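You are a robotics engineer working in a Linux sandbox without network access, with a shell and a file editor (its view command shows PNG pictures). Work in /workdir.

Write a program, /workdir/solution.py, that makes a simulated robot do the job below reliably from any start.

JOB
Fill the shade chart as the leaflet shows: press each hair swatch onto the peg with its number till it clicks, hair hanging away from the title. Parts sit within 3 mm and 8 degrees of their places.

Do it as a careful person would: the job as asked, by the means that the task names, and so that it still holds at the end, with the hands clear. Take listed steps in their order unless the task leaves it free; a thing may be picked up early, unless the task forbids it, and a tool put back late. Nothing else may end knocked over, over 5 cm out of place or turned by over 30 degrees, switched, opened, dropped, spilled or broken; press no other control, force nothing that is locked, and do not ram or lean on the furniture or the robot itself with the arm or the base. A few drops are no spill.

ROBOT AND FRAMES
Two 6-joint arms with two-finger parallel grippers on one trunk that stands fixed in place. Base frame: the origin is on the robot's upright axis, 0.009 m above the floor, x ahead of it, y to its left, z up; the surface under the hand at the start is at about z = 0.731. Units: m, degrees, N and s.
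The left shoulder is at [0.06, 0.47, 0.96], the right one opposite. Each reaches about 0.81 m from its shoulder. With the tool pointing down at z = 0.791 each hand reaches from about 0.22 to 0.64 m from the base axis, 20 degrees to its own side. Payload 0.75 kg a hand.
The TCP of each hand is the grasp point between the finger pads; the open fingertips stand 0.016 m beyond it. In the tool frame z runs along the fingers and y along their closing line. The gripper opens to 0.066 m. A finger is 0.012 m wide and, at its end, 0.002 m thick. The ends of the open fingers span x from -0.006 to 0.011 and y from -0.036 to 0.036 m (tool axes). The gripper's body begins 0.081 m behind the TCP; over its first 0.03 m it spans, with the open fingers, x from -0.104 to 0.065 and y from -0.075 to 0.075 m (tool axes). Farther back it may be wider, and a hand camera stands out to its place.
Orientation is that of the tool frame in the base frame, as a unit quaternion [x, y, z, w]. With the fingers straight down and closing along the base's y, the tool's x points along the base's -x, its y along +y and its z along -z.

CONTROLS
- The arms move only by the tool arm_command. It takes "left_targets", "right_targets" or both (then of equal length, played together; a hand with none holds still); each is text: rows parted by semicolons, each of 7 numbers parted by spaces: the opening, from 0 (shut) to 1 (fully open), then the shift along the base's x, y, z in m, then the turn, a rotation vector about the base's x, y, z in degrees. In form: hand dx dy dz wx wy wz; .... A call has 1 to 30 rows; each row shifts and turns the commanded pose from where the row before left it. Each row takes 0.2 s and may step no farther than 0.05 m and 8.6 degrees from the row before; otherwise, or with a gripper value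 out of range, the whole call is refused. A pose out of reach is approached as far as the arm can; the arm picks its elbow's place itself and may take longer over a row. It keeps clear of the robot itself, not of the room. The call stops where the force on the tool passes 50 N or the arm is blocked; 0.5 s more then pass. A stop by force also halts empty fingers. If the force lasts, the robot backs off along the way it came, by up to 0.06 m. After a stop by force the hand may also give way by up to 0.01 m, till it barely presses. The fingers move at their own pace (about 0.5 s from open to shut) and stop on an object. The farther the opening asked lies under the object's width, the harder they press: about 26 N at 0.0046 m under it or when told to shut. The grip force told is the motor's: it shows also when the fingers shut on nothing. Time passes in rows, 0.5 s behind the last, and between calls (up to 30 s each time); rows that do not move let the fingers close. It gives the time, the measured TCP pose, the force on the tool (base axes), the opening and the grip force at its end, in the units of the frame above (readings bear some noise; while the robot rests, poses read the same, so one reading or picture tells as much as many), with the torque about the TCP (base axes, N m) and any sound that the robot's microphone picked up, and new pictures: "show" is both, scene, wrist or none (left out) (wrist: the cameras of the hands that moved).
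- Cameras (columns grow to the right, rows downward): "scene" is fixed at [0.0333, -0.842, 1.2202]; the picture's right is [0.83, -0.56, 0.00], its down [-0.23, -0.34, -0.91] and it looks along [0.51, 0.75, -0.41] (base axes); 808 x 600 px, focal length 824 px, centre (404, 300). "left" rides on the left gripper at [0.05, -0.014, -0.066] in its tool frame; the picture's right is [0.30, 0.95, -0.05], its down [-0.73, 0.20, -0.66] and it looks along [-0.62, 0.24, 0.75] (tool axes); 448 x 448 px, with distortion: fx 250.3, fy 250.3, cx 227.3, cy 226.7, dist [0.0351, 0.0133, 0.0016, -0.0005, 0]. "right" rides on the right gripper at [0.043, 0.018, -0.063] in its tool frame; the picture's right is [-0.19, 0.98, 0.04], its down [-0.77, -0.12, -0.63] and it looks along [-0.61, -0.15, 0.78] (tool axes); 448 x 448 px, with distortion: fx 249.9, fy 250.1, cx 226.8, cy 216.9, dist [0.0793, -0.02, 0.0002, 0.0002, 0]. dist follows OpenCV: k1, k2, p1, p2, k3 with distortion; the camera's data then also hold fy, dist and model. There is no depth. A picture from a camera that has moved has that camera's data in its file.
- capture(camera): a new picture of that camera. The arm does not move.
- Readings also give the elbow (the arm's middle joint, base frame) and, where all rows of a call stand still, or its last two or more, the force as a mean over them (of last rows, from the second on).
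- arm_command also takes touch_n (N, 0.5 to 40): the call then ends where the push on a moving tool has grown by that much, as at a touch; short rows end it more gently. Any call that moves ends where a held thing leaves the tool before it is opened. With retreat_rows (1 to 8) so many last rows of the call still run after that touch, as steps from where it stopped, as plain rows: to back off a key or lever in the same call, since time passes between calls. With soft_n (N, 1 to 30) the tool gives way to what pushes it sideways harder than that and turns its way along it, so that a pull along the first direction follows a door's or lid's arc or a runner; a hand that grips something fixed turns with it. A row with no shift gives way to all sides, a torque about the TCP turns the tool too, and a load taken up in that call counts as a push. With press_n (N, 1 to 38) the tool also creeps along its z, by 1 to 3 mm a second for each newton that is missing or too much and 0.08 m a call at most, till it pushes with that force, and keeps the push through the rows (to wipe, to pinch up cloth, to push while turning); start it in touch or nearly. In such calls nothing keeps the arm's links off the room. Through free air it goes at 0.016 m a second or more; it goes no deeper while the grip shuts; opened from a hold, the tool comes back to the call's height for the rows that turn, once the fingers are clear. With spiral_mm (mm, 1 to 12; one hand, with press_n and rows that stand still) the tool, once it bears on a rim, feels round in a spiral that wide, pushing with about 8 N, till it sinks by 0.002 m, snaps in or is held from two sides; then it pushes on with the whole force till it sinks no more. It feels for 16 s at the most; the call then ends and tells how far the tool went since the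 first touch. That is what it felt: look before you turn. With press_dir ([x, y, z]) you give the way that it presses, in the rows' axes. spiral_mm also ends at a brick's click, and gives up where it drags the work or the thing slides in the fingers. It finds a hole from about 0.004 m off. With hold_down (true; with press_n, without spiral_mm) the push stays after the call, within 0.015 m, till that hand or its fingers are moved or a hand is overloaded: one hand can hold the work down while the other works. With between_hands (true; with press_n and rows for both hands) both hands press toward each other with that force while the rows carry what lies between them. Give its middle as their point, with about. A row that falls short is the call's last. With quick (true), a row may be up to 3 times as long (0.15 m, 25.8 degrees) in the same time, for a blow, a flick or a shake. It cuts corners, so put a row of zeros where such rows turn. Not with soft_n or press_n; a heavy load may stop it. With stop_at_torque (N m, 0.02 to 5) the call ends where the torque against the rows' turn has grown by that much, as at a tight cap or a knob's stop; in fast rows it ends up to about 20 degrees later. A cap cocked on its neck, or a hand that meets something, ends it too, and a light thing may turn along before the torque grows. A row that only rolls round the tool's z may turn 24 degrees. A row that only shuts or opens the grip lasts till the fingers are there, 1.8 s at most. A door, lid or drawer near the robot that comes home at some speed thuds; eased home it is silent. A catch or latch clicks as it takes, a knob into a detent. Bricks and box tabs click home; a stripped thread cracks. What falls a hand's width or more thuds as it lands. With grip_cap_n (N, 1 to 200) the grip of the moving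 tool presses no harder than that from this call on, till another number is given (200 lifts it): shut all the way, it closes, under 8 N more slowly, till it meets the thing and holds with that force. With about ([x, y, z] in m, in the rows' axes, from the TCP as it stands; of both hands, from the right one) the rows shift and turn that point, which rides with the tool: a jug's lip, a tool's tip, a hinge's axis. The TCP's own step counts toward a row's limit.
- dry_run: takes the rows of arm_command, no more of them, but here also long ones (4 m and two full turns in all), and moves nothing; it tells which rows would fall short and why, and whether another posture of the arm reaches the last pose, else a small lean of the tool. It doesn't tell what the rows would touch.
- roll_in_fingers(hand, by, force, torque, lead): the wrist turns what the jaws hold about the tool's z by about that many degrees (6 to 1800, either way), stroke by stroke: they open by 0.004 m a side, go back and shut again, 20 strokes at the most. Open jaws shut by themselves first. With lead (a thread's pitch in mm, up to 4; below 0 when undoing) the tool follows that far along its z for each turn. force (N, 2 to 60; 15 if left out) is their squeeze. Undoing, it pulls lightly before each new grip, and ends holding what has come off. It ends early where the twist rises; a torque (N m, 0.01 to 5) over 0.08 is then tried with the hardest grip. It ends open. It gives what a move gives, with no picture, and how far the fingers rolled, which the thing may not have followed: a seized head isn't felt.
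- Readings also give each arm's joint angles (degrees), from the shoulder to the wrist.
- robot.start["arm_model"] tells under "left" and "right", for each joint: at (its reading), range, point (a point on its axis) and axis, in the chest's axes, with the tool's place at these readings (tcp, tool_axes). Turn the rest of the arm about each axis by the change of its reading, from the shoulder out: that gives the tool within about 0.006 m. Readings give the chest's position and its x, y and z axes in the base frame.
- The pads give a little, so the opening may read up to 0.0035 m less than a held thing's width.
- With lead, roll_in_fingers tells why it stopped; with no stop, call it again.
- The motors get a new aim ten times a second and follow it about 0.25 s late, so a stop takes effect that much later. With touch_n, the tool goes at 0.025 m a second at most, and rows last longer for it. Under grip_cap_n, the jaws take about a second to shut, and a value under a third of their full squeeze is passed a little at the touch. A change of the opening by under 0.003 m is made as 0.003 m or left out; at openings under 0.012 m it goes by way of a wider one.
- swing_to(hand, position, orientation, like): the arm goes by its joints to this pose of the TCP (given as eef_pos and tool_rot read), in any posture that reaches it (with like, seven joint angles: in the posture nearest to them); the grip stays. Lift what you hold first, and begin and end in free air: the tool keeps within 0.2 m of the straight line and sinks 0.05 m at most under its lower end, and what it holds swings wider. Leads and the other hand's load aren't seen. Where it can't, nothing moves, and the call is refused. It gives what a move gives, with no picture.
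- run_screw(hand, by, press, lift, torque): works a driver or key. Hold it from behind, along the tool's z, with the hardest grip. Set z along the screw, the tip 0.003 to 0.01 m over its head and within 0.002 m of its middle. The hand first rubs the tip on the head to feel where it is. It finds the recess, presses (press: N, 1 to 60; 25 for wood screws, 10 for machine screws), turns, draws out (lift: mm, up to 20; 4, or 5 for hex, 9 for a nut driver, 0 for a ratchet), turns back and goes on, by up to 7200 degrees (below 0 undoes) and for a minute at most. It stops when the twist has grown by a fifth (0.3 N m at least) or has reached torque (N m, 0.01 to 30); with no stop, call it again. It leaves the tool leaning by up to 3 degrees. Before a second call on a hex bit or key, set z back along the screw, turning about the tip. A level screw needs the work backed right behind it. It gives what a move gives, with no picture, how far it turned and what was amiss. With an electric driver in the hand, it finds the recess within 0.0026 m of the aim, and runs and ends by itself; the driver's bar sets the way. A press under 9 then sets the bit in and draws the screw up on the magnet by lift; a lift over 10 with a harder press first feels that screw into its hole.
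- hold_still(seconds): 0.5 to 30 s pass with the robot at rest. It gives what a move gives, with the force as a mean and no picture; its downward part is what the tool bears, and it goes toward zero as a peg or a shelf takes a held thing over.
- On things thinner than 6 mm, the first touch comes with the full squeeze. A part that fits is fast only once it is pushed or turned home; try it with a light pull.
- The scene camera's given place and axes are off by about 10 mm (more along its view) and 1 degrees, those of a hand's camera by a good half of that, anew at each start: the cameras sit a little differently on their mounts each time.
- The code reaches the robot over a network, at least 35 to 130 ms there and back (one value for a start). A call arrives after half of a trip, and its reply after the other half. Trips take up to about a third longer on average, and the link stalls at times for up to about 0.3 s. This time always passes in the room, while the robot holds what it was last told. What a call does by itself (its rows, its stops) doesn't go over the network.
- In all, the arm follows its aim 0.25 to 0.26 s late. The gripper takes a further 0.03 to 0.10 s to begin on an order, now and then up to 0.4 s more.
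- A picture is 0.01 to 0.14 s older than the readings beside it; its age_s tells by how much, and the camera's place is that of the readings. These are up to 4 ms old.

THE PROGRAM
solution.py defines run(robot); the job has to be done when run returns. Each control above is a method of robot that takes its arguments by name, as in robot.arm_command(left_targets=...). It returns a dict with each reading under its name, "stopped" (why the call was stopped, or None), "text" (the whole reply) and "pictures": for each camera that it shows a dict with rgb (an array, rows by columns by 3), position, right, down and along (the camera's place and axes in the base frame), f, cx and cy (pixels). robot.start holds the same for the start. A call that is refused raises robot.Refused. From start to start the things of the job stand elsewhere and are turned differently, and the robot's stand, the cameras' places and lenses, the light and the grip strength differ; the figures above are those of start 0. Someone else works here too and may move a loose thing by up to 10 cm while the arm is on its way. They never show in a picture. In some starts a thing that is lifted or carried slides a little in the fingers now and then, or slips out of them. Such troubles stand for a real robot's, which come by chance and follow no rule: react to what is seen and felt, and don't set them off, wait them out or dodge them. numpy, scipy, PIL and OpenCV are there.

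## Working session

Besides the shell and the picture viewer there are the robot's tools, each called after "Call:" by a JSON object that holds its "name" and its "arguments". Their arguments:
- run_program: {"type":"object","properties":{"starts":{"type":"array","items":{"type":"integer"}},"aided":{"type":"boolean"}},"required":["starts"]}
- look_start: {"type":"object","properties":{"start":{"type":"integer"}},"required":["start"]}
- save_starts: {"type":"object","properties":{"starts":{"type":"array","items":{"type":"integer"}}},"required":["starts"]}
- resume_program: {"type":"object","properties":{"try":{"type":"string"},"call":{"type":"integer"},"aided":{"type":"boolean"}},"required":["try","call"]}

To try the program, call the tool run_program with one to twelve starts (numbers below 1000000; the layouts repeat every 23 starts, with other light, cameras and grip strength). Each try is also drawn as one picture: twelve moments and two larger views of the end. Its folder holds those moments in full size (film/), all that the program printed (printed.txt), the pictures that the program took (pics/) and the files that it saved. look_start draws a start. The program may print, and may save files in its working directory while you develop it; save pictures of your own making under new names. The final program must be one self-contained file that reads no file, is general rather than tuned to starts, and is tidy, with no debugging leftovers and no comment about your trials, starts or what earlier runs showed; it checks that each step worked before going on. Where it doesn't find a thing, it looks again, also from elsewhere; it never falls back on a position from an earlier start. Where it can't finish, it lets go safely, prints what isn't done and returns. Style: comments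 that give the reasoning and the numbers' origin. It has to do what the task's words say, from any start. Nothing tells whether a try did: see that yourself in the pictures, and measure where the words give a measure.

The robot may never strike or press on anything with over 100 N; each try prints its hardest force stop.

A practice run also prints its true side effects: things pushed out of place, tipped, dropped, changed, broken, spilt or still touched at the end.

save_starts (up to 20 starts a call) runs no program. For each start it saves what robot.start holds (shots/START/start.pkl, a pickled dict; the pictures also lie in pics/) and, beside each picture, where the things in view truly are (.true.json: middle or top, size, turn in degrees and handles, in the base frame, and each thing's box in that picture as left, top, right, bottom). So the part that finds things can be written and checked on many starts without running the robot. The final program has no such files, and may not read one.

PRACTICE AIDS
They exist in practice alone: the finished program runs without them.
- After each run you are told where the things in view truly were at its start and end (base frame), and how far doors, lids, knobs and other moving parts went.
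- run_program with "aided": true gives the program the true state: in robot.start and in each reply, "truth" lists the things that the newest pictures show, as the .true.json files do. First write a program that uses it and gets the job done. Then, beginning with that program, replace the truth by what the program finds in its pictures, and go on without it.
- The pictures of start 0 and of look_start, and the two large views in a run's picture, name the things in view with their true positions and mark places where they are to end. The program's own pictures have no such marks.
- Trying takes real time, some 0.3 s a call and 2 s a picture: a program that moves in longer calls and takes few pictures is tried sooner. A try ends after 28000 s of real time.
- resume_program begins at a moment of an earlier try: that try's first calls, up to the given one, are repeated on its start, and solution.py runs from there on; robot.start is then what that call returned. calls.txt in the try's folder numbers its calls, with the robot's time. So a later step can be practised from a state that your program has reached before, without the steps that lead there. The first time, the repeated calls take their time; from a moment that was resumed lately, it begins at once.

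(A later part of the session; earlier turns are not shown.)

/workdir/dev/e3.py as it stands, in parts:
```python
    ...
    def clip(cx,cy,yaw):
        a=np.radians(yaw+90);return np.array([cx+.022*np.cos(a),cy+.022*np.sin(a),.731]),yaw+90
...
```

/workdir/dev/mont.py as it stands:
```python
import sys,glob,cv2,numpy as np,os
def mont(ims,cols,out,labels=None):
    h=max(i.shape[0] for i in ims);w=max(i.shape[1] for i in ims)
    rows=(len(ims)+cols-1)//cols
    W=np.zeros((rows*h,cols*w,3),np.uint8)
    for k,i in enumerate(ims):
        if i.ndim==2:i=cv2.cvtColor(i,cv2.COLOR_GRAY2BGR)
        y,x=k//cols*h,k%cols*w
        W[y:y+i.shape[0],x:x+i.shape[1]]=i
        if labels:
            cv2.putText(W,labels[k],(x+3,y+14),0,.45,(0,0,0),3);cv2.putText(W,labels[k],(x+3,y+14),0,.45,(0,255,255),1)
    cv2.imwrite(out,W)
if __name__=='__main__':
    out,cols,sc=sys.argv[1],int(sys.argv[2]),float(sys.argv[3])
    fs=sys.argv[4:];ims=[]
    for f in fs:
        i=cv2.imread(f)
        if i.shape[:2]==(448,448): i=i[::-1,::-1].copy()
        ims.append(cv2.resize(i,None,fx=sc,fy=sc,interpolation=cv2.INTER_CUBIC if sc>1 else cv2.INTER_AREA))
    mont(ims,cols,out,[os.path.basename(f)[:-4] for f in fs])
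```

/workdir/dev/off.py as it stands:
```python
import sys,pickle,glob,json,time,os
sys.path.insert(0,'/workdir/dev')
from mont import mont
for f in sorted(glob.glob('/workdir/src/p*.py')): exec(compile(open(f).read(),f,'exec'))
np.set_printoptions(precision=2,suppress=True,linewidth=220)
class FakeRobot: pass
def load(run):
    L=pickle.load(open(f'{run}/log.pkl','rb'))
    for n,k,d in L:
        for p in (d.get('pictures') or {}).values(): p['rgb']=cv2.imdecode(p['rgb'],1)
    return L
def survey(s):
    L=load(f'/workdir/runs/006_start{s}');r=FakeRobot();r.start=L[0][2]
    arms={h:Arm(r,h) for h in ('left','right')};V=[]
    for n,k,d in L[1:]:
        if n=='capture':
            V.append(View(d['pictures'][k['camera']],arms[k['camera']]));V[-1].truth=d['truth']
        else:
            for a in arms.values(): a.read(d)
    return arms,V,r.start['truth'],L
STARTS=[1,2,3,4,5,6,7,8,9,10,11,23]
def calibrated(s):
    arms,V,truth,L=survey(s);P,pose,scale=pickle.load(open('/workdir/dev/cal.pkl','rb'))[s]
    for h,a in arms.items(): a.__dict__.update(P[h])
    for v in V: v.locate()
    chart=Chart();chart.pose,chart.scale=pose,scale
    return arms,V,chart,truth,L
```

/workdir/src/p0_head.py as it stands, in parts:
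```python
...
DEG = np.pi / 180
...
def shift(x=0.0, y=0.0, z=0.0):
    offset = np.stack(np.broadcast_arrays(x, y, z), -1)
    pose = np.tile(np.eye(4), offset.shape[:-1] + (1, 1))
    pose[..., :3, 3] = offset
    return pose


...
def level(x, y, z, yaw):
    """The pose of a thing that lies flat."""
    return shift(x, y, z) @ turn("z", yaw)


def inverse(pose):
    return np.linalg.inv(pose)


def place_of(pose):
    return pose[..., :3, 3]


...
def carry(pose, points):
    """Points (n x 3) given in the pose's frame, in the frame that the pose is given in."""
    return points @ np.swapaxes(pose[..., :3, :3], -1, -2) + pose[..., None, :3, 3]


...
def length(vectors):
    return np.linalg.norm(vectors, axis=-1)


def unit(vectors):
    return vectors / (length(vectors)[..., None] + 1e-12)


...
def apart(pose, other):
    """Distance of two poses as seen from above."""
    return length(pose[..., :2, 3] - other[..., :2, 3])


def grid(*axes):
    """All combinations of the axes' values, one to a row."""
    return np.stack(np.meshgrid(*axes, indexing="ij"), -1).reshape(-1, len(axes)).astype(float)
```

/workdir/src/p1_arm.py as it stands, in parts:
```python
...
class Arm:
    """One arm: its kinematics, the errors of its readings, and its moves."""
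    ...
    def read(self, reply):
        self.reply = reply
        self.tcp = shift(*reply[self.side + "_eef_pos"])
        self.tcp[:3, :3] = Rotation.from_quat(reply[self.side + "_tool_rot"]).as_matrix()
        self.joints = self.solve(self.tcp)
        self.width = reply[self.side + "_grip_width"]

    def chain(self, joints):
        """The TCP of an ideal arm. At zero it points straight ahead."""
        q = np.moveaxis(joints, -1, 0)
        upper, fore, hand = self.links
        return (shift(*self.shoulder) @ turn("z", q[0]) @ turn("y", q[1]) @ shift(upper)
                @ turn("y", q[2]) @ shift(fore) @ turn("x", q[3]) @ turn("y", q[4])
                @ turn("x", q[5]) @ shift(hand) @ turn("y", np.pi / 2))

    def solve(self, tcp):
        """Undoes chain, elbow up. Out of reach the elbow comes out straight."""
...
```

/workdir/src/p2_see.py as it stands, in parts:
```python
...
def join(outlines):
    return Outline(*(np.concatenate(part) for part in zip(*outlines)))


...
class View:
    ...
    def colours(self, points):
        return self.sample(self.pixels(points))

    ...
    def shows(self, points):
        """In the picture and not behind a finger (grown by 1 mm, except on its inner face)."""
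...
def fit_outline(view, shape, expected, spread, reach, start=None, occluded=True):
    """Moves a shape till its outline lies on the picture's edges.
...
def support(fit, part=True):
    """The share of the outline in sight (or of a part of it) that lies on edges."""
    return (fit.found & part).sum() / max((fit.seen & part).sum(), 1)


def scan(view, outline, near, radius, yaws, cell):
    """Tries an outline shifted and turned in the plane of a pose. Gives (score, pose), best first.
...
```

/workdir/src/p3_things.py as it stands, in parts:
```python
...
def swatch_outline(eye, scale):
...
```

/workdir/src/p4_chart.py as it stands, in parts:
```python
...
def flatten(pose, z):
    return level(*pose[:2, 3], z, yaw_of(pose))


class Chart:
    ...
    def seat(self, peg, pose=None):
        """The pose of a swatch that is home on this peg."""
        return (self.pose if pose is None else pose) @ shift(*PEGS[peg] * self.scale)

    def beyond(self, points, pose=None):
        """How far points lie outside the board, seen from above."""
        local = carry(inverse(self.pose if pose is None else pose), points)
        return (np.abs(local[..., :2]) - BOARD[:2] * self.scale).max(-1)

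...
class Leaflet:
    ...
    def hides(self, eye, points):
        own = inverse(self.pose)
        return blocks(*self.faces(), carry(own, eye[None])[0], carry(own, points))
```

```bash
cd /workdir && cat > dev/n1.py <<'EOF'
exec(open('/workdir/dev/off.py').read())
arms,V,chart,truth,L=calibrated(8);sc=chart.scale
P=grid(.135-np.arange(810)/3000,.16-np.arange(960)/3000,[0])*sc
P=carry(chart.pose,P).reshape(810,960,3)
S=[]
for i in (6,8,9,12,19,21,22,25):
    c=V[i].colours(P);m=V[i].shows(P);c/=np.median(c[m],0);c[~m]=np.nan;S.append(c)
im=np.nan_to_num(np.nanmedian(S,0))*190
cv2.imwrite('/workdir/v/m.png',im[...,::-1])
print((.135-PEGS[:,0])*3000,(.16-PEGS[:,1])*3000)
EOF
python3 dev/n1.py
```

```text
[147.6 147.6 147.6 147.6 380.1 380.1 380.1 380.1 612.6 612.6 612.6 612.6] [108.   331.62 555.24 778.86 108.   331.62 555.24 778.86 108.   331.62 555.24 778.86][ WARN:0@5.015] global loadsave.cpp:1063 imwrite_ Unsupported depth image for selected encoder is fallbacked to CV_8U.
```

View /workdir/v/m.png

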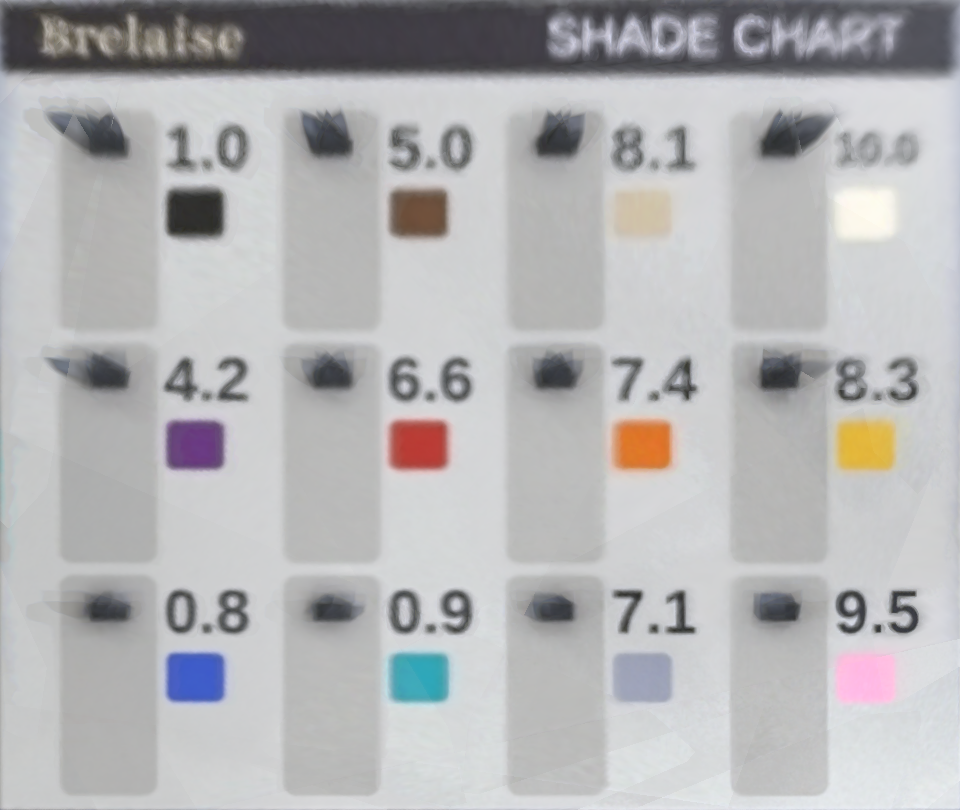

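```bash
cd /workdir && cat > src/p5_swatch.py <<'EOF'
# ---------------------------------------------------------------------------
# Finding swatches, and reading which peg each one belongs on
# ---------------------------------------------------------------------------

# How far a swatch that lies flat may be from a first guess.
LYING = [0.006, 0.006, 0.0007, 0.4 * DEG, 0.4 * DEG, 10 * DEG]


def fit_swatch(view, pose, scale, spread=LYING, reach=0.003):
    """A swatch's pose near the given one, and its merit: 1 for a perfect fit, 0 for none."""
    distance = length(place_of(pose) - place_of(view.pose))
    fit = fit_outline(view, lambda eye: swatch_outline(eye, scale), pose, spread,
                      2 + reach * view.picture["f"] / distance)
    hair = fit.outline.points[:, 0] < -0.011 * scale
    if fit.seen[~hair].mean() < 0.6 or fit.seen[hair].mean() < 0.25:
        return fit.pose, 0.0
    return fit.pose, 0.65 * support(fit, ~hair) + 0.35 * support(fit, hair)


def spine(pose, scale):
    """Points along a swatch; it lies within about 0.016 m of them."""
    return carry(pose, np.linspace(0, -0.046 * scale * X, 4))


def spacing(pose, other, scale):
    """The least distance between the spines of two swatches, seen from above."""
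    between = spine(pose, scale)[..., None, :2] - spine(other, scale)[..., None, :, :2]
    return length(between).min((-1, -2))


def spot_swatches(view, near, radius, scale):
    """(merit, pose) of all that looks like a swatch lying level with a pose and near it.

    Real swatches score over 0.5 in the scan and about 0.95 in the fit; a fit that has slipped
    along one scores less, and is left to lose against the right one.
    """
    from_above = swatch_outline(5 * Z, scale)
    spotted = []
    for score, pose in scan(view, from_above, near, radius, np.arange(0, 360, 10) * DEG, 0.0015):
        if score > 0.45:
            pose, merit = fit_swatch(view, pose, scale)
            if merit > 0.76:
                spotted.append((merit + score / 2, flatten(pose, near[2, 3])))
    return sorted(spotted, key=lambda one: -one[0])


def patch(view, pose, half):
    """The picture of a rectangle (half sizes), seen square on; None where it is hidden."""
    points = grid(np.linspace(1, -1, 32) * half[0], np.linspace(1, -1, 48) * half[1], [0])
    points = carry(pose, points).reshape(32, 48, 3)
    return view.colours(points) if view.shows(points).mean() > 0.97 else None


def lettering(image):
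    """The ink of a printed number at a standard size, and the colour of its ground.

    Clip and chart bear the same type at different sizes, so the two can be laid on each other.
    """
    grey = image.mean(-1)
    dark, light = np.percentile(grey, [4, 75])
    ink = np.clip((light - grey) / (light - dark + 1) - 0.2, 0, 1).astype(np.float32) + 1e-6
    moments = cv2.moments(ink)
    middle = np.array([moments["m10"], moments["m01"]]) / moments["m00"]
    spread = np.sqrt(np.array([moments["mu20"], moments["mu02"]]) / moments["m00"])
    where = grid(np.linspace(-2, 2, 20), np.linspace(-1.8, 1.8, 36))[:, ::-1] * spread + middle
    ink = cv2.remap(ink, where.reshape(20, 36, 2).astype(np.float32), None, cv2.INTER_LINEAR)
    strokes = cv2.GaussianBlur(ink, (0, 0), 1.2) - cv2.GaussianBlur(ink, (0, 0), 4)
    legible = np.clip(4 * (light - dark) / light - 0.6, 0, 1)     # glare can wash a number out
    return legible * unit(strokes.ravel()), np.median(image[grey >= light], 0)


# What one picture tells of a swatch or of a peg's field. Near pictures weigh more.
Reading = namedtuple("Reading", "number colour weight")


def read_off(view, number, number_half, colour, colour_half):
    printed, coloured = patch(view, number, number_half), patch(view, colour, colour_half)
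    if printed is None or coloured is None:
        return []
    strokes, white = lettering(printed)
    ray = place_of(view.pose) - place_of(number)
    return [Reading(strokes, np.median(coloured, (0, 1)) / white, ray[2] / length(ray) ** 3)]


def read_field(view, seat, scale):
    return read_off(view, seat @ shift(*NUMBER_AT * scale), np.array([0.0105, 0.0163]) * scale,
                    seat @ shift(*CHIP_AT * scale), CHIP * scale / 2)


def read_swatch(view, pose, scale):
    return read_off(view, pose @ shift(z=2 * CLIP[2] * scale), (CLIP - 0.0012) * scale,
                    pose @ shift(-0.035 * scale, 0, 0.007), np.array([0.01, 0.005]) * scale)


def summary(readings):
    weights = [reading.weight for reading in readings]
    return (np.average([reading.number for reading in readings], 0, weights),
            np.average([reading.colour for reading in readings], 0, weights))


EOF
cat > dev/n2.py <<'EOF'
exec(open('/workdir/dev/off.py').read())
LAY=pickle.load(open('/workdir/dev/lay.pkl','rb'));OUT={}
for s in STARTS[int(sys.argv[1])::2]:
    arms,V,chart,truth,L=calibrated(s);sc=chart.scale
    c=[t for t in truth if t['name']=='shade chart'][0]
    G=chart.pose@inverse(level(*c['centre'][:2],chart.pose[2,3],(c['yaw']+90)*DEG))
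    TP=np.array([G@level(*t['centre'][:2],chart.table,(t['yaw']+90)*DEG)@shift(.024*sc) for t in LAY[s][1] if t['name']=='hair swatch'])
    lf=Leaflet(chart,[v for i,v in enumerate(V) if i%13 in (1,2,7)]);t0=time.time()
    F=[sum((read_field(v,chart.seat(k),sc) for v in V),[]) for k in range(12)]
    C=[]
    for i,v in enumerate(V):
        if i%13>5: continue
        ax=v.pose[:3,2];cen=place_of(v.pose)+ax*(chart.table-v.pose[2,3])/ax[2]
        C+=[(q,p,v) for q,p in spot_swatches(v,shift(*cen),.19,sc) if chart.beyond(spine(p,sc)).min()>0 and not lf.hides(place_of(v.pose),spine(p,sc)).any()]
    C.sort(key=lambda c:-c[0]);S=[]
    for q,p,v in C:
        near=[w for w in S if spacing(p,w[0],sc)<.02]
        if not near: S.append((p,read_swatch(v,p,sc),q))
        elif apart(p,near[0][0])<.004: near[0][1].extend(read_swatch(v,p,sc))
    S.sort(key=lambda w:apart(TP,w[0]).argmin())
    print(s,len(S),'d',[int(apart(TP,w[0]).min()*1000) for w in S],'n',[len(w[1]) for w in S],'minq %.2f'%min(w[2] for w in S),sum(t['name']=='hair swatch' for t in truth),'%.0fs'%(time.time()-t0),flush=True)
    OUT[s]=([[tuple(r) for r in f] for f in F],[[tuple(r) for r in w[1]] for w in S])
pickle.dump(OUT,open(f'/workdir/dev/read{sys.argv[1]}.pkl','wb'))
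EOF
export OMP_NUM_THREADS=1; python3 dev/n2.py 0 & python3 dev/n2.py 1; wait
```

```text
2 12 d [1, 1, 1, 3, 0, 0, 1, 1, 2, 1, 2, 2] n [2, 2, 2, 2, 2, 2, 3, 2, 2, 1, 3, 5] minq 1.21 12 12s
1 12 d [1, 1, 1, 0, 2, 0, 2, 1, 0, 0, 0, 2] n [2, 4, 1, 2, 3, 3, 4, 1, 3, 3, 2, 2] minq 1.28 12 14s
4 12 d [0, 1, 1, 0, 0, 0, 1, 1, 0, 0, 0, 0] n [4, 1, 2, 2, 1, 2, 2, 3, 2, 1, 2, 3] minq 1.24 12 13s
3 12 d [2, 1, 1, 1, 3, 1, 2, 2, 2, 3, 2, 2] n [2, 2, 1, 3, 3, 2, 3, 4, 4, 2, 3, 1] minq 1.30 12 12s
6 12 d [0, 0, 0, 0, 0, 0, 0, 0, 0, 0, 1, 0] n [4, 4, 5, 3, 1, 2, 2, 1, 2, 3, 6, 3] minq 1.34 12 11s
5 12 d [1, 1, 1, 3, 1, 2, 0, 2, 1, 3, 1, 1] n [1, 3, 2, 3, 2, 3, 2, 2, 2, 4, 1, 1] minq 1.32 12 13s
8 12 d [0, 2, 1, 1, 2, 1, 3, 1, 1, 1, 1, 1] n [2, 3, 2, 1, 2, 1, 4, 3, 4, 2, 6, 3] minq 1.31 12 10s
7 12 d [2, 2, 1, 1, 2, 2, 2, 1, 1, 1, 1, 2] n [3, 4, 2, 1, 2, 2, 3, 1, 2, 2, 2, 2] minq 1.25 12 12s
10 12 d [0, 1, 1, 0, 1, 1, 0, 0, 0, 1, 1, 2] n [2, 2, 1, 2, 3, 3, 2, 3, 2, 2, 2, 3] minq 1.27 12 13s
9 12 d [1, 2, 1, 1, 1, 0, 0, 0, 0, 1, 1, 0] n [2, 1, 3, 2, 2, 4, 1, 3, 3, 1, 2, 3] minq 1.21 12 10s
23 12 d [0, 0, 1, 0, 0, 0, 1, 0, 0, 0, 0, 0] n [1, 2, 3, 4, 1, 1, 3, 2, 3, 1, 3, 2] minq 1.34 12 12s
11 12 d [1, 1, 0, 0, 0, 0, 1, 0, 0, 1, 1, 1] n [4, 1, 1, 3, 2, 2, 2, 1, 4, 2, 3, 1] minq 1.28 12 11s
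```

```bash
cd /workdir && cat > dev/n3.py <<'EOF'
exec(open('/workdir/dev/off.py').read())
D={};[D.update(pickle.load(open(f'/workdir/dev/read{i}.pkl','rb'))) for i in (0,1)]
FC=[];SC=[];NN=[];single=[]
for s,(F,S) in D.items():
    F=[summary([Reading(*r) for r in f]) for f in F];S2=[summary([Reading(*r) for r in f]) for f in S]
    FC.append([f[1] for f in F]);SC.append([f[1] for f in S2])
    NN.append(np.array([a[0] for a in S2])@unit(np.array([a[0] for a in F])).T)
    for k,rs in enumerate(S):
        for r in rs: single.append((s,k,r[0]@unit(np.array([a[0] for a in F])).T,r[1],np.array(FC[-1]),r[2]))
FC,SC,NN=map(np.array,(FC,SC,NN))
print(np.c_[FC.mean(0),FC.std(0),SC.mean(0),SC.std(0)])
print(NN.mean(0));print('diag min',np.diagonal(NN,0,1,2).min(0))
print('number argmax right',(NN.argmax(2)==np.arange(12)).mean(0))
def tone(c):
    l=np.log(c+.05);m=l.mean(-1,keepdims=True);return np.concatenate([l-m,.6*m],-1)
for gain in (.6,.65,.7):
  for w in (0,1,2):
    M=[]
    for s,k,n,c,f,wt in single:
        cost=length(tone(c)-tone(f*gain))+w*(1-n)/2
        M.append((np.delete(cost,k).min()-cost[k],cost[k]))
    M=np.array(M);print(gain,w,np.percentile(M[:,0],[0,1,5,50]),np.percentile(M[:,1],[50,95,100]))
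EOF
python3 dev/n3.py
```

```text
[[0.27 0.27 0.27 0.01 0.01 0.01 0.26 0.25 0.25 0.04 0.04 0.05]
 [0.52 0.38 0.31 0.01 0.01 0.01 0.39 0.3  0.25 0.03 0.02 0.03]
 [0.97 0.89 0.77 0.01 0.01 0.01 0.7  0.63 0.52 0.02 0.02 0.02]
 [1.22 1.19 1.07 0.02 0.01 0.01 0.9  0.87 0.74 0.04 0.04 0.03]
 [0.49 0.32 0.6  0.01 0.01 0.01 0.38 0.27 0.41 0.04 0.04 0.04]
 [0.86 0.3  0.3  0.02 0.01 0.03 0.64 0.26 0.26 0.04 0.02 0.04]
 [1.07 0.55 0.25 0.03 0.02 0.03 0.75 0.41 0.24 0.04 0.02 0.04]
 [1.13 0.9  0.33 0.04 0.02 0.04 0.81 0.65 0.31 0.04 0.05 0.06]
 [0.31 0.46 0.93 0.02 0.01 0.04 0.28 0.36 0.66 0.04 0.03 0.04]
 [0.25 0.77 0.81 0.02 0.01 0.03 0.25 0.54 0.55 0.04 0.03 0.05]
 [0.74 0.76 0.85 0.01 0.01 0.01 0.55 0.55 0.58 0.02 0.02 0.03]
 [1.21 0.85 1.02 0.02 0.02 0.02 0.86 0.61 0.69 0.04 0.03 0.04]]
[[0.95 0.62 0.51 0.28 0.32 0.45 0.58 0.56 0.44 0.5  0.47 0.35]
 [0.63 0.89 0.5  0.34 0.49 0.73 0.35 0.68 0.68 0.7  0.28 0.65]
 [0.52 0.55 0.96 0.46 0.43 0.53 0.37 0.78 0.49 0.52 0.42 0.52]
 [0.25 0.35 0.47 0.83 0.22 0.38 0.31 0.49 0.38 0.37 0.36 0.38]
 [0.4  0.49 0.42 0.22 0.89 0.46 0.35 0.6  0.53 0.52 0.47 0.4 ]
 [0.48 0.76 0.52 0.41 0.48 0.94 0.37 0.7  0.75 0.7  0.33 0.77]
 [0.53 0.34 0.33 0.32 0.28 0.35 0.94 0.37 0.29 0.3  0.72 0.22]
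 [0.55 0.67 0.81 0.49 0.61 0.67 0.41 0.9  0.67 0.67 0.49 0.68]
 [0.47 0.73 0.47 0.37 0.58 0.76 0.37 0.75 0.93 0.86 0.37 0.75]
 [0.53 0.77 0.51 0.37 0.59 0.74 0.35 0.75 0.89 0.97 0.38 0.73]
 [0.43 0.27 0.4  0.36 0.41 0.31 0.74 0.46 0.3  0.34 0.9  0.33]
 [0.36 0.69 0.51 0.4  0.44 0.79 0.28 0.71 0.77 0.74 0.39 0.93]]
diag min [0.82 0.46 0.92 0.44 0.56 0.67 0.79 0.5  0.85 0.94 0.53 0.82]
number argmax right [1.   0.92 1.   1.   1.   1.   1.   0.92 1.   1.   1.   1.  ]
0.6 0 [-0.26 -0.19 -0.05  0.13] [0.14 0.37 0.44]
0.6 1 [-0.11 -0.04  0.09  0.32] [0.18 0.44 0.69]
0.6 2 [-0.14 -0.06  0.16  0.48] [0.21 0.62 1.08]
0.65 0 [-0.19 -0.14 -0.01  0.15] [0.11 0.36 0.43]
0.65 1 [-0.11 -0.    0.11  0.35] [0.15 0.42 0.68]
0.65 2 [-0.13 -0.06  0.17  0.51] [0.18 0.6  1.08]
0.7 0 [-0.12 -0.09 -0.01  0.16] [0.09 0.34 0.43]
0.7 1 [-0.1   0.01  0.12  0.37] [0.14 0.42 0.68]
0.7 2 [-0.13 -0.06  0.16  0.53] [0.17 0.58 1.09]
```

```bash
cd /workdir && ls runs/006_start1 runs/006_start1/film | head -30; cat > dev/f2.py <<'EOF'
exec(open('/workdir/dev/off.py').read())
for s in STARTS:
    L=pickle.load(open(f'/workdir/runs/006_start{s}/log.pkl','rb'));r=FakeRobot();r.start=L[0][2]
    for h in ('left','right'):
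        a=Arm(r,h);aim=a.tcp.copy();D=[];E=[]
        for n,k,d in L[1:]:
            if h+'_targets' not in k: continue
            Q=[a.solve(aim)]
            for row in k[h+'_targets'].split(';'):
                v=np.array(row.split(),float);aim[:3,3]+=v[1:4];aim[:3,:3]=Rotation.from_rotvec(v[4:]*DEG).as_matrix()@aim[:3,:3];Q.append(a.solve(aim))
            a.read(d)
            if d['stopped']: print(d['stopped'])
            if 'wanted' in k:
                D.append(np.r_[(Q[-1]-a.joints)/DEG,(Q[-1]-Q[max(-5,-len(Q))])/DEG]);E.append((place_of(a.tcp)-place_of(a.chain(k['wanted'])))*1000)
        D=np.array(D);o=[]
        for j in range(6):
            p,m=D[D[:,6+j]>1.5,j],D[D[:,6+j]<-1.5,j];o.append(((np.median(p)-np.median(m))/2,(np.median(p)+np.median(m))/2))
        o=np.array(o);print(s,h[0],'band',o[:,0],'bias',o[:,1],'err rms',np.sqrt((np.array(E)**2).mean(0)),'zmin %.1f'%np.array(E)[:,2].min())
        if s==1 and h=='left': print(np.c_[D,E]);print(d.keys());print([x[2]['text'] for x in L if x[0]=='arm_command'][3])
EOF
python3 dev/f2.py 2>&1 | grep -v Warn
```

```text
runs/006_start1:
calls.txt
film
film.png
log.pkl
pics
printed.txt
solution.py

runs/006_start1/film:
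00_0s.png
01_5s.png
02_11s.png
03_18s.png
04_25s.png
05_33s.png
06_45s.png
07_51s.png
08_58s.png
09_66s.png
10_72s.png
11_72s.png
1 l band [-0.11  0.75  0.4   0.05  0.19 -0.21] bias [-0.15  0.14 -0.68  0.31 -0.04 -0.28] err rms [1.51 1.12 5.14] zmin -10.8
[[ -0.24   1.34  -1.07   0.26  -0.27  -0.23  -2.73   9.44  -1.93  -2.39  -0.74   2.46  -2.38   0.5    0.64]
 [ -0.07   0.52  -0.5    0.77  -0.06  -0.36   2.73   9.1  -14.59   0.7    5.64   2.28   1.72  -2.2   -2.06]
 [ -0.09   0.88  -1.72   0.37   0.88  -0.35  -3.43   7.41 -13.88   1.15   3.22  -3.84   0.62   0.42  -5.7 ]
 [  0.01  -1.26   0.08  -0.14   0.5   -0.07  -4.69  -3.62   6.28  -2.64   1.04  -4.12   1.62  -0.2   -6.96]
 [  0.08   0.02  -0.28  -0.37  -0.08   0.25  -4.59  -7.18  10.57  -1.    -4.13  -3.8   -1.48   1.1    7.84]
 [  0.08   1.1   -1.45  -0.48   0.61  -0.07  -3.48   8.8  -14.81   1.13   4.85  -4.14  -0.15   1.26   4.31]
 [ -0.17  -0.42  -0.66   0.35   0.08   0.03   5.52  -2.35   6.82   1.54  -5.85   6.5   -0.65   1.    -1.2 ]
 [  0.07  -0.46  -0.28  -0.5   -0.37   0.21  -1.39  -0.53   6.86  13.93  -8.28 -16.67  -0.26   0.46   0.7 ]
 [ -0.26   0.74  -0.93   0.89   0.15  -0.63   2.46   2.13  -4.89  -0.62   6.9   11.65  -1.12  -1.86  -0.5 ]
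 [ -0.43   0.26  -0.2    1.39  -1.08  -0.85   1.75   0.27  -0.53   0.11  -0.35  14.62   1.19   0.97  -1.3 ]
 [ -0.29  -0.45   0.97   0.92  -2.4   -0.65   2.03   0.59  -1.19  -0.25   0.18  13.76   2.4    0.7   -2.9 ]
 [ -0.13  -1.43   0.27   1.31  -1.16  -1.33   0.42  -0.36   1.4   -1.52  -6.51  -6.59  -0.64  -0.39 -10.76]
 [ -0.81  -0.81   0.42   1.73  -0.57  -1.93  -2.54  -8.29   7.22   5.98   5.89  -5.08   2.52   1.37   7.05]]
dict_keys(['stopped', 'text', 'time_s', 'left_eef_pos', 'left_tool_rot', 'left_wrist_force', 'left_mean force', 'left_moment', 'left_grip_width', 'left_finger_force', 'left_joint angles', 'left_elbow', 'right_eef_pos', 'right_tool_rot', 'right_wrist_force', 'right_mean force', 'right_moment', 'right_grip_width', 'right_finger_force', 'right_joint angles', 'right_elbow', "right joints allow a turn about the tool's z of", 'chest position', 'chest axes', 'truth', 'pictures'])
time_s: 9.2
left_eef_pos: [0.4684, 0.3671, 0.883]
left_tool_rot: [0.056, 0.994, 0.0, -0.091]
left_wrist_force: [-11.8, 2.5, -1.1]
left_mean force: [-9.3, 2.09, -0.45]
left_moment: [-0.15, -0.24, 0.05]
left_grip_width: 0.0659
left_finger_force: 0.2
left_joint angles: [13.3, 25.7, 0.0, 88.9, 1.9, 75.7, 6.1]
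left_elbow: [0.2389, 0.428, 1.204]
right_eef_pos: [0.3026, -0.3807, 0.9401]
right_tool_rot: [-0.003, 1.0, 0.003, 0.002]
right_wrist_force: [7.5, 3.1, 1.2]
right_mean force: [6.8, 2.74, 1.33]
right_moment: [-0.14, 0.21, 0.02]
right_grip_width: 0.0659
right_finger_force: 0.0
right_joint angles: [20.1, -14.0, 0.0, 128.8, 0.2, 65.0, 19.7]
right_elbow: [0.0461, -0.4749, 1.2649]
left joints allow a turn about the tool's z of: [180.0, -160.0]
chest position: [0.0002, 0.0001, 0.96]
chest axes: [[1.0, 0.0, 0.0], [0.0, 1.0, 0.0], [0.0, 0.0, 1.0]]
1 r band [ 0.02  0.86  0.63  0.36  0.   -0.07] bias [ 0.19  0.01 -0.26 -0.6  -0.17  0.21] err rms [1.57 1.13 6.24] zmin -15.9
2 l band [-0.1   0.73  0.17  0.1  -0.01 -0.22] bias [-0.19  0.22 -0.84  0.31  0.18 -0.4 ] err rms [1.02 1.5  4.63] zmin -10.2
2 r band [-0.03  0.7   0.42 -0.06  0.12  0.  ] bias [ 0.31 -0.13 -0.65 -0.37 -0.    0.57] err rms [1.64 1.15 5.11] zmin -8.3
3 l band [-0.06  0.61  0.42  0.09  0.22  0.01] bias [-0.07 -0.02 -0.48  0.06  0.15  0.09] err rms [1.69 1.67 6.33] zmin -14.1
3 r band [ 0.08  0.88  0.57  0.26 -0.04  0.  ] bias [ 0.13  0.   -0.47 -0.67 -0.03  0.47] err rms [1.62 1.39 3.73] zmin -6.7
4 l band [-0.01  0.68  0.46 -0.01  0.22 -0.11] bias [-0.24  0.15 -0.73  0.2   0.08 -0.26] err rms [2.21 1.36 5.19] zmin -14.0
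4 r band [-0.08  0.76  0.22 -0.07 -0.07 -0.08] bias [ 0.38  0.13 -0.5  -0.32 -0.08  0.31] err rms [1.67 1.57 4.77] zmin -8.9
5 l band [-0.05  0.82  0.51 -0.05  0.3  -0.04] bias [-0.18  0.05 -0.79  0.41 -0.07 -0.3 ] err rms [1.36 1.13 5.05] zmin -9.7
5 r band [-0.01  0.85  0.81  0.07  0.2   0.01] bias [ 0.15  0.11 -0.82 -0.25  0.12  0.19] err rms [1.59 1.17 5.76] zmin -14.7
6 l band [-0.02  0.81  0.29  0.16 -0.12  0.02] bias [-0.32 -0.03 -0.77  0.6   0.1  -0.47] err rms [1.6  1.27 4.58] zmin -9.0
6 r band [-0.    0.84  0.5   0.03  0.16  0.  ] bias [ 0.09 -0.26 -0.43 -0.17  0.18  0.21] err rms [1.4  0.83 6.18] zmin -13.5
7 l band [-0.06  0.71  0.34  0.12  0.19 -0.05] bias [-0.15 -0.22 -0.39  0.09  0.12 -0.2 ] err rms [1.06 1.08 4.75] zmin -10.3
7 r band [-0.01  0.65  0.33  0.26  0.06 -0.19] bias [ 0.31  0.47 -0.59 -0.82 -0.05  0.66] err rms [1.63 1.18 3.78] zmin -7.2
8 l band [-0.04  0.86  0.51  0.22  0.03  0.01] bias [-0.18  0.03 -0.62  0.71  0.15 -0.39] err rms [1.75 1.15 6.62] zmin -17.0
8 r band [0.05 0.87 0.42 0.42 0.33 0.02] bias [ 0.39  0.23 -0.81 -0.8  -0.38  0.64] err rms [1.61 1.26 4.6 ] zmin -8.6
9 l band [-0.02  0.8   0.52  0.19  0.45 -0.08] bias [-0.16 -0.01 -0.8  -0.03  0.37 -0.1 ] err rms [1.86 0.92 4.09] zmin -7.1
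9 r band [0.01 0.82 0.67 0.07 0.09 0.01] bias [ 0.45  0.46 -0.79 -0.85 -0.08  0.64] err rms [1.66 1.16 5.93] zmin -14.2
10 l band [-0.12  0.66  0.43  0.13  0.28 -0.05] bias [-0.01 -0.29 -0.42 -0.07 -0.03 -0.08] err rms [1.78 0.93 5.27] zmin -8.6
10 r band [-0.01  0.83  0.58 -0.01  0.26 -0.05] bias [ 0.3   0.4  -0.87 -0.56  0.06  0.53] err rms [1.44 0.97 4.4 ] zmin -8.8
11 l band [-0.08  0.8   0.55 -0.07  0.25 -0.2 ] bias [-0.1  -0.27 -0.32 -0.43 -0.12  0.03] err rms [1.93 1.1  4.09] zmin -6.7
11 r band [-0.03  0.91  0.75  0.1   0.13  0.25] bias [ 0.44  0.37 -1.04 -0.68 -0.05  0.61] err rms [1.44 1.58 6.81] zmin -15.9
23 l band [-0.03  0.95  0.56  0.25  0.51 -0.01] bias [-0.25  0.07 -0.58  0.62 -0.26 -0.22] err rms [1.5  1.14 5.77] zmin -12.5
23 r band [ 0.04  0.64  0.19  0.15  0.23 -0.03] bias [ 0.21 -0.13 -0.55 -0.45  0.09  0.28] err rms [1.39 1.22 4.8 ] zmin -8.1
```

View /workdir/runs/006_start1/film.png

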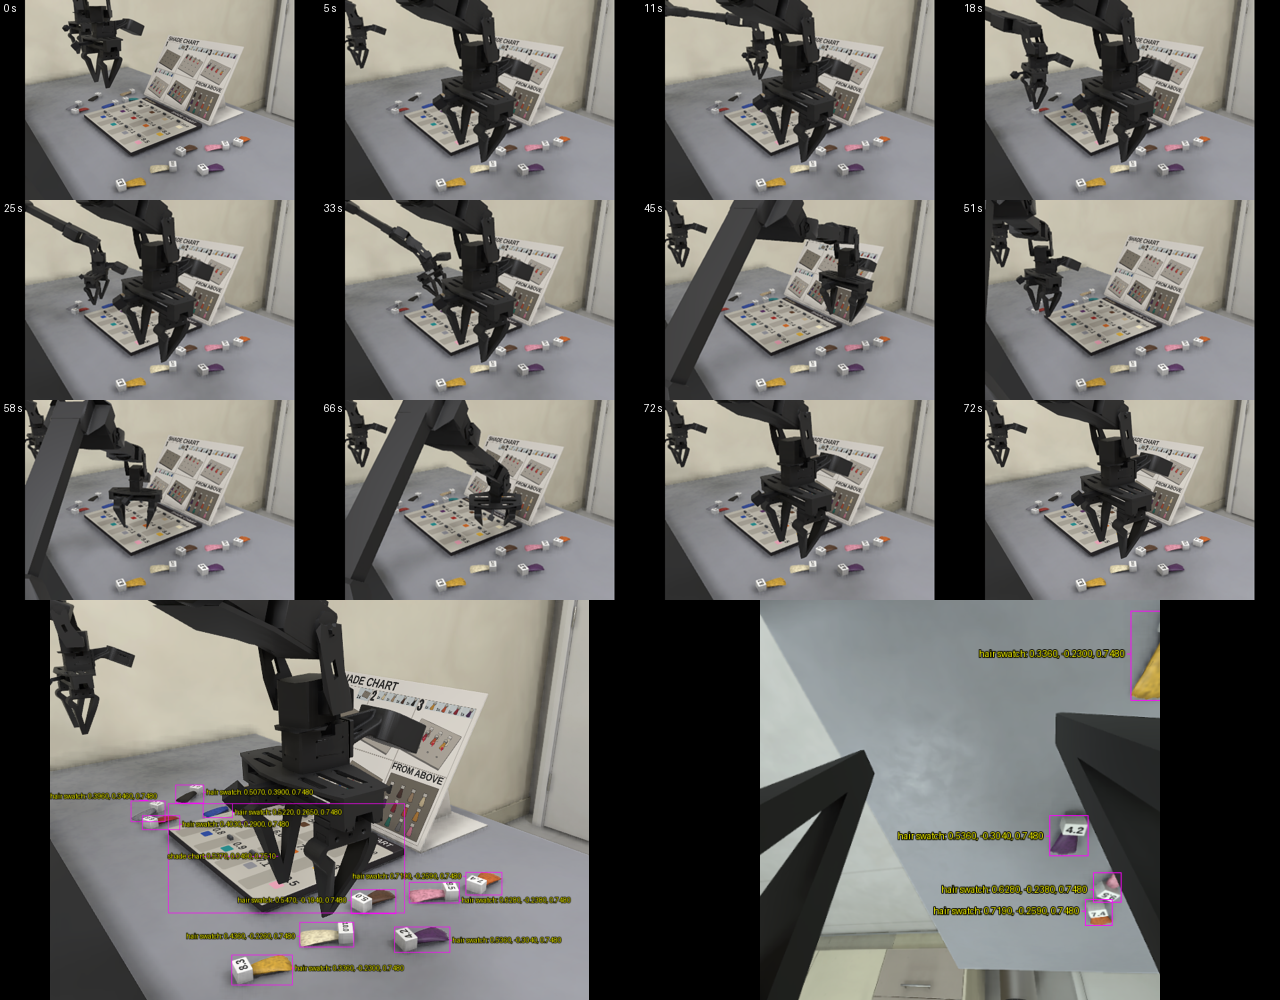

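```bash
cd /workdir && ls runs/003_start0 runs/004_start0; python3 - <<'EOF'
import pickle,glob
for r in ('003','004'):
    f=glob.glob(f'/workdir/runs/{r}_start0/*.pkl')[0]
    L=pickle.load(open(f,'rb'))
    idx=[i for i,(t,d) in enumerate(L) if 'press' in str(t) or 'spiral' in str(t) or 'touch' in str(t)]
    for i in sorted({j for i in idx for j in (i-1,i,i+1)}):
        t,d=L[i]
        print(r,i,t,'|',' / '.join(l for l in d['text'].split('\n') if not any(l.startswith(k) for k in ('left','chest','right_joint','right_elbow','right joints','right_moment','truth','right_tool_rot')))[:700])
EOF
grep -n "press\|touch" dev/e2.py dev/e3.py
```

```text
runs/003_start0:
calls.txt
film
film.png
log.pkl
pics
printed.txt
solution.py

runs/004_start0:
calls.txt
film
film.png
log.pkl
pics
printed.txt
solution.py
003 43 hover | time_s: 63.0 / right_eef_pos: [0.4712, -0.1066, 0.7807] / right_wrist_force: [2.1, 1.7, 1.4] / right_grip_width: 0.0222 / right_finger_force: 26.6
003 44 touch | time_s: 64.5 / right_eef_pos: [0.4699, -0.108, 0.7753] / right_wrist_force: [-4.5, -3.5, 0.1] / right_grip_width: 0.0222 / right_finger_force: 26.0 / stopped in row 5 (right hand): the force on the tool changed by as much as was asked; the commanded pose now lies on the row's line, as far along as the tool got
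003 45 spiral | time_s: 77.4 / right_eef_pos: [0.4693, -0.1106, 0.7683] / right_wrist_force: [1.1, 1.1, 3.7] / right_mean force: [-0.54, -0.17, 12.08] / right_grip_width: 0.0222 / right_finger_force: 26.0 / the right tool went since the first touch: [-0.0009, -0.0029, -0.0068] / heard: snap / stopped in row 10 (right hand): it sank and bears again, or is held from two sides; the commanded pose is now the measured one
003 46 press | time_s: 80.0 / right_eef_pos: [0.4711, -0.1091, 0.7678] / right_wrist_force: [-16.4, -14.8, 37.6] / right_mean force: [-11.4, -10.36, 28.87] / right_grip_width: 0.0222 / right_finger_force: 26.1
003 47 open | time_s: 80.8 / right_eef_pos: [0.4712, -0.1068, 0.763] / right_wrist_force: [-4.1, -3.6, 0.4] / right_mean force: [-14.72, -12.72, 33.97] / right_grip_width: 0.0371 / right_finger_force: 0.0 / stops so far: 1, the hardest at 75 N / stopped in row 1 (right hand): the force on the tool passed its limit at 75 N (the readings are from after the stop); the commanded pose is now the measured one
004 102 hover | time_s: 144.6 / right_eef_pos: [0.4724, -0.1771, 0.7819] / right_wrist_force: [-6.9, -4.4, 1.9] / right_mean force: [-7.54, -5.12, 1.66] / right_grip_width: 0.0242 / right_finger_force: 26.4
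004 103 touch | time_s: 146.3 / right_eef_pos: [0.4723, -0.1772, 0.775] / right_wrist_force: [-4.8, -3.1, -0.6] / right_grip_width: 0.0242 / right_finger_force: 25.8 / stopped in row 6 (right hand): the force on the tool changed by as much as was asked; the commanded pose now lies on the row's line, as far along as the tool got
004 104 spiral | time_s: 163.6 / right_eef_pos: [0.4731, -0.1797, 0.7679] / right_wrist_force: [-2.5, -1.4, 2.8] / right_mean force: [0.67, -0.17, 11.81] / right_grip_width: 0.0222 / right_finger_force: 25.7 / the right tool went since the first touch: [-0.0002, -0.0031, -0.007] / stopped in row 10 (right hand): it sank and bears again, or is held from two sides; the commanded pose is now the measured one
004 105 open | time_s: 164.9 / right_eef_pos: [0.4732, -0.1798, 0.7672] / right_wrist_force: [5.9, 4.4, -0.1] / right_mean force: [3.7, 2.84, -0.18] / right_grip_width: 0.0402 / right_finger_force: 0.0
dev/e2.py:32:        x.step(h,(0,0,-.02),n=8,touch_n=6,tag='touch',show='both')
dev/e2.py:33:        x.step(h,(0,0,0),n=10,press_n=25,spiral_mm=4,tag='spiral',show='both')
dev/e2.py:34:        x.step(h,(0,0,0),n=10,press_n=35,tag='press',show='both')
dev/e3.py:31:        x.step(h,(0,0,-.02),n=8,touch_n=6,tag='touch',show='wrist')
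dev/e3.py:32:        x.step(h,(0,0,0),n=10,press_n=25,spiral_mm=4,tag='spiral',show='wrist')
```

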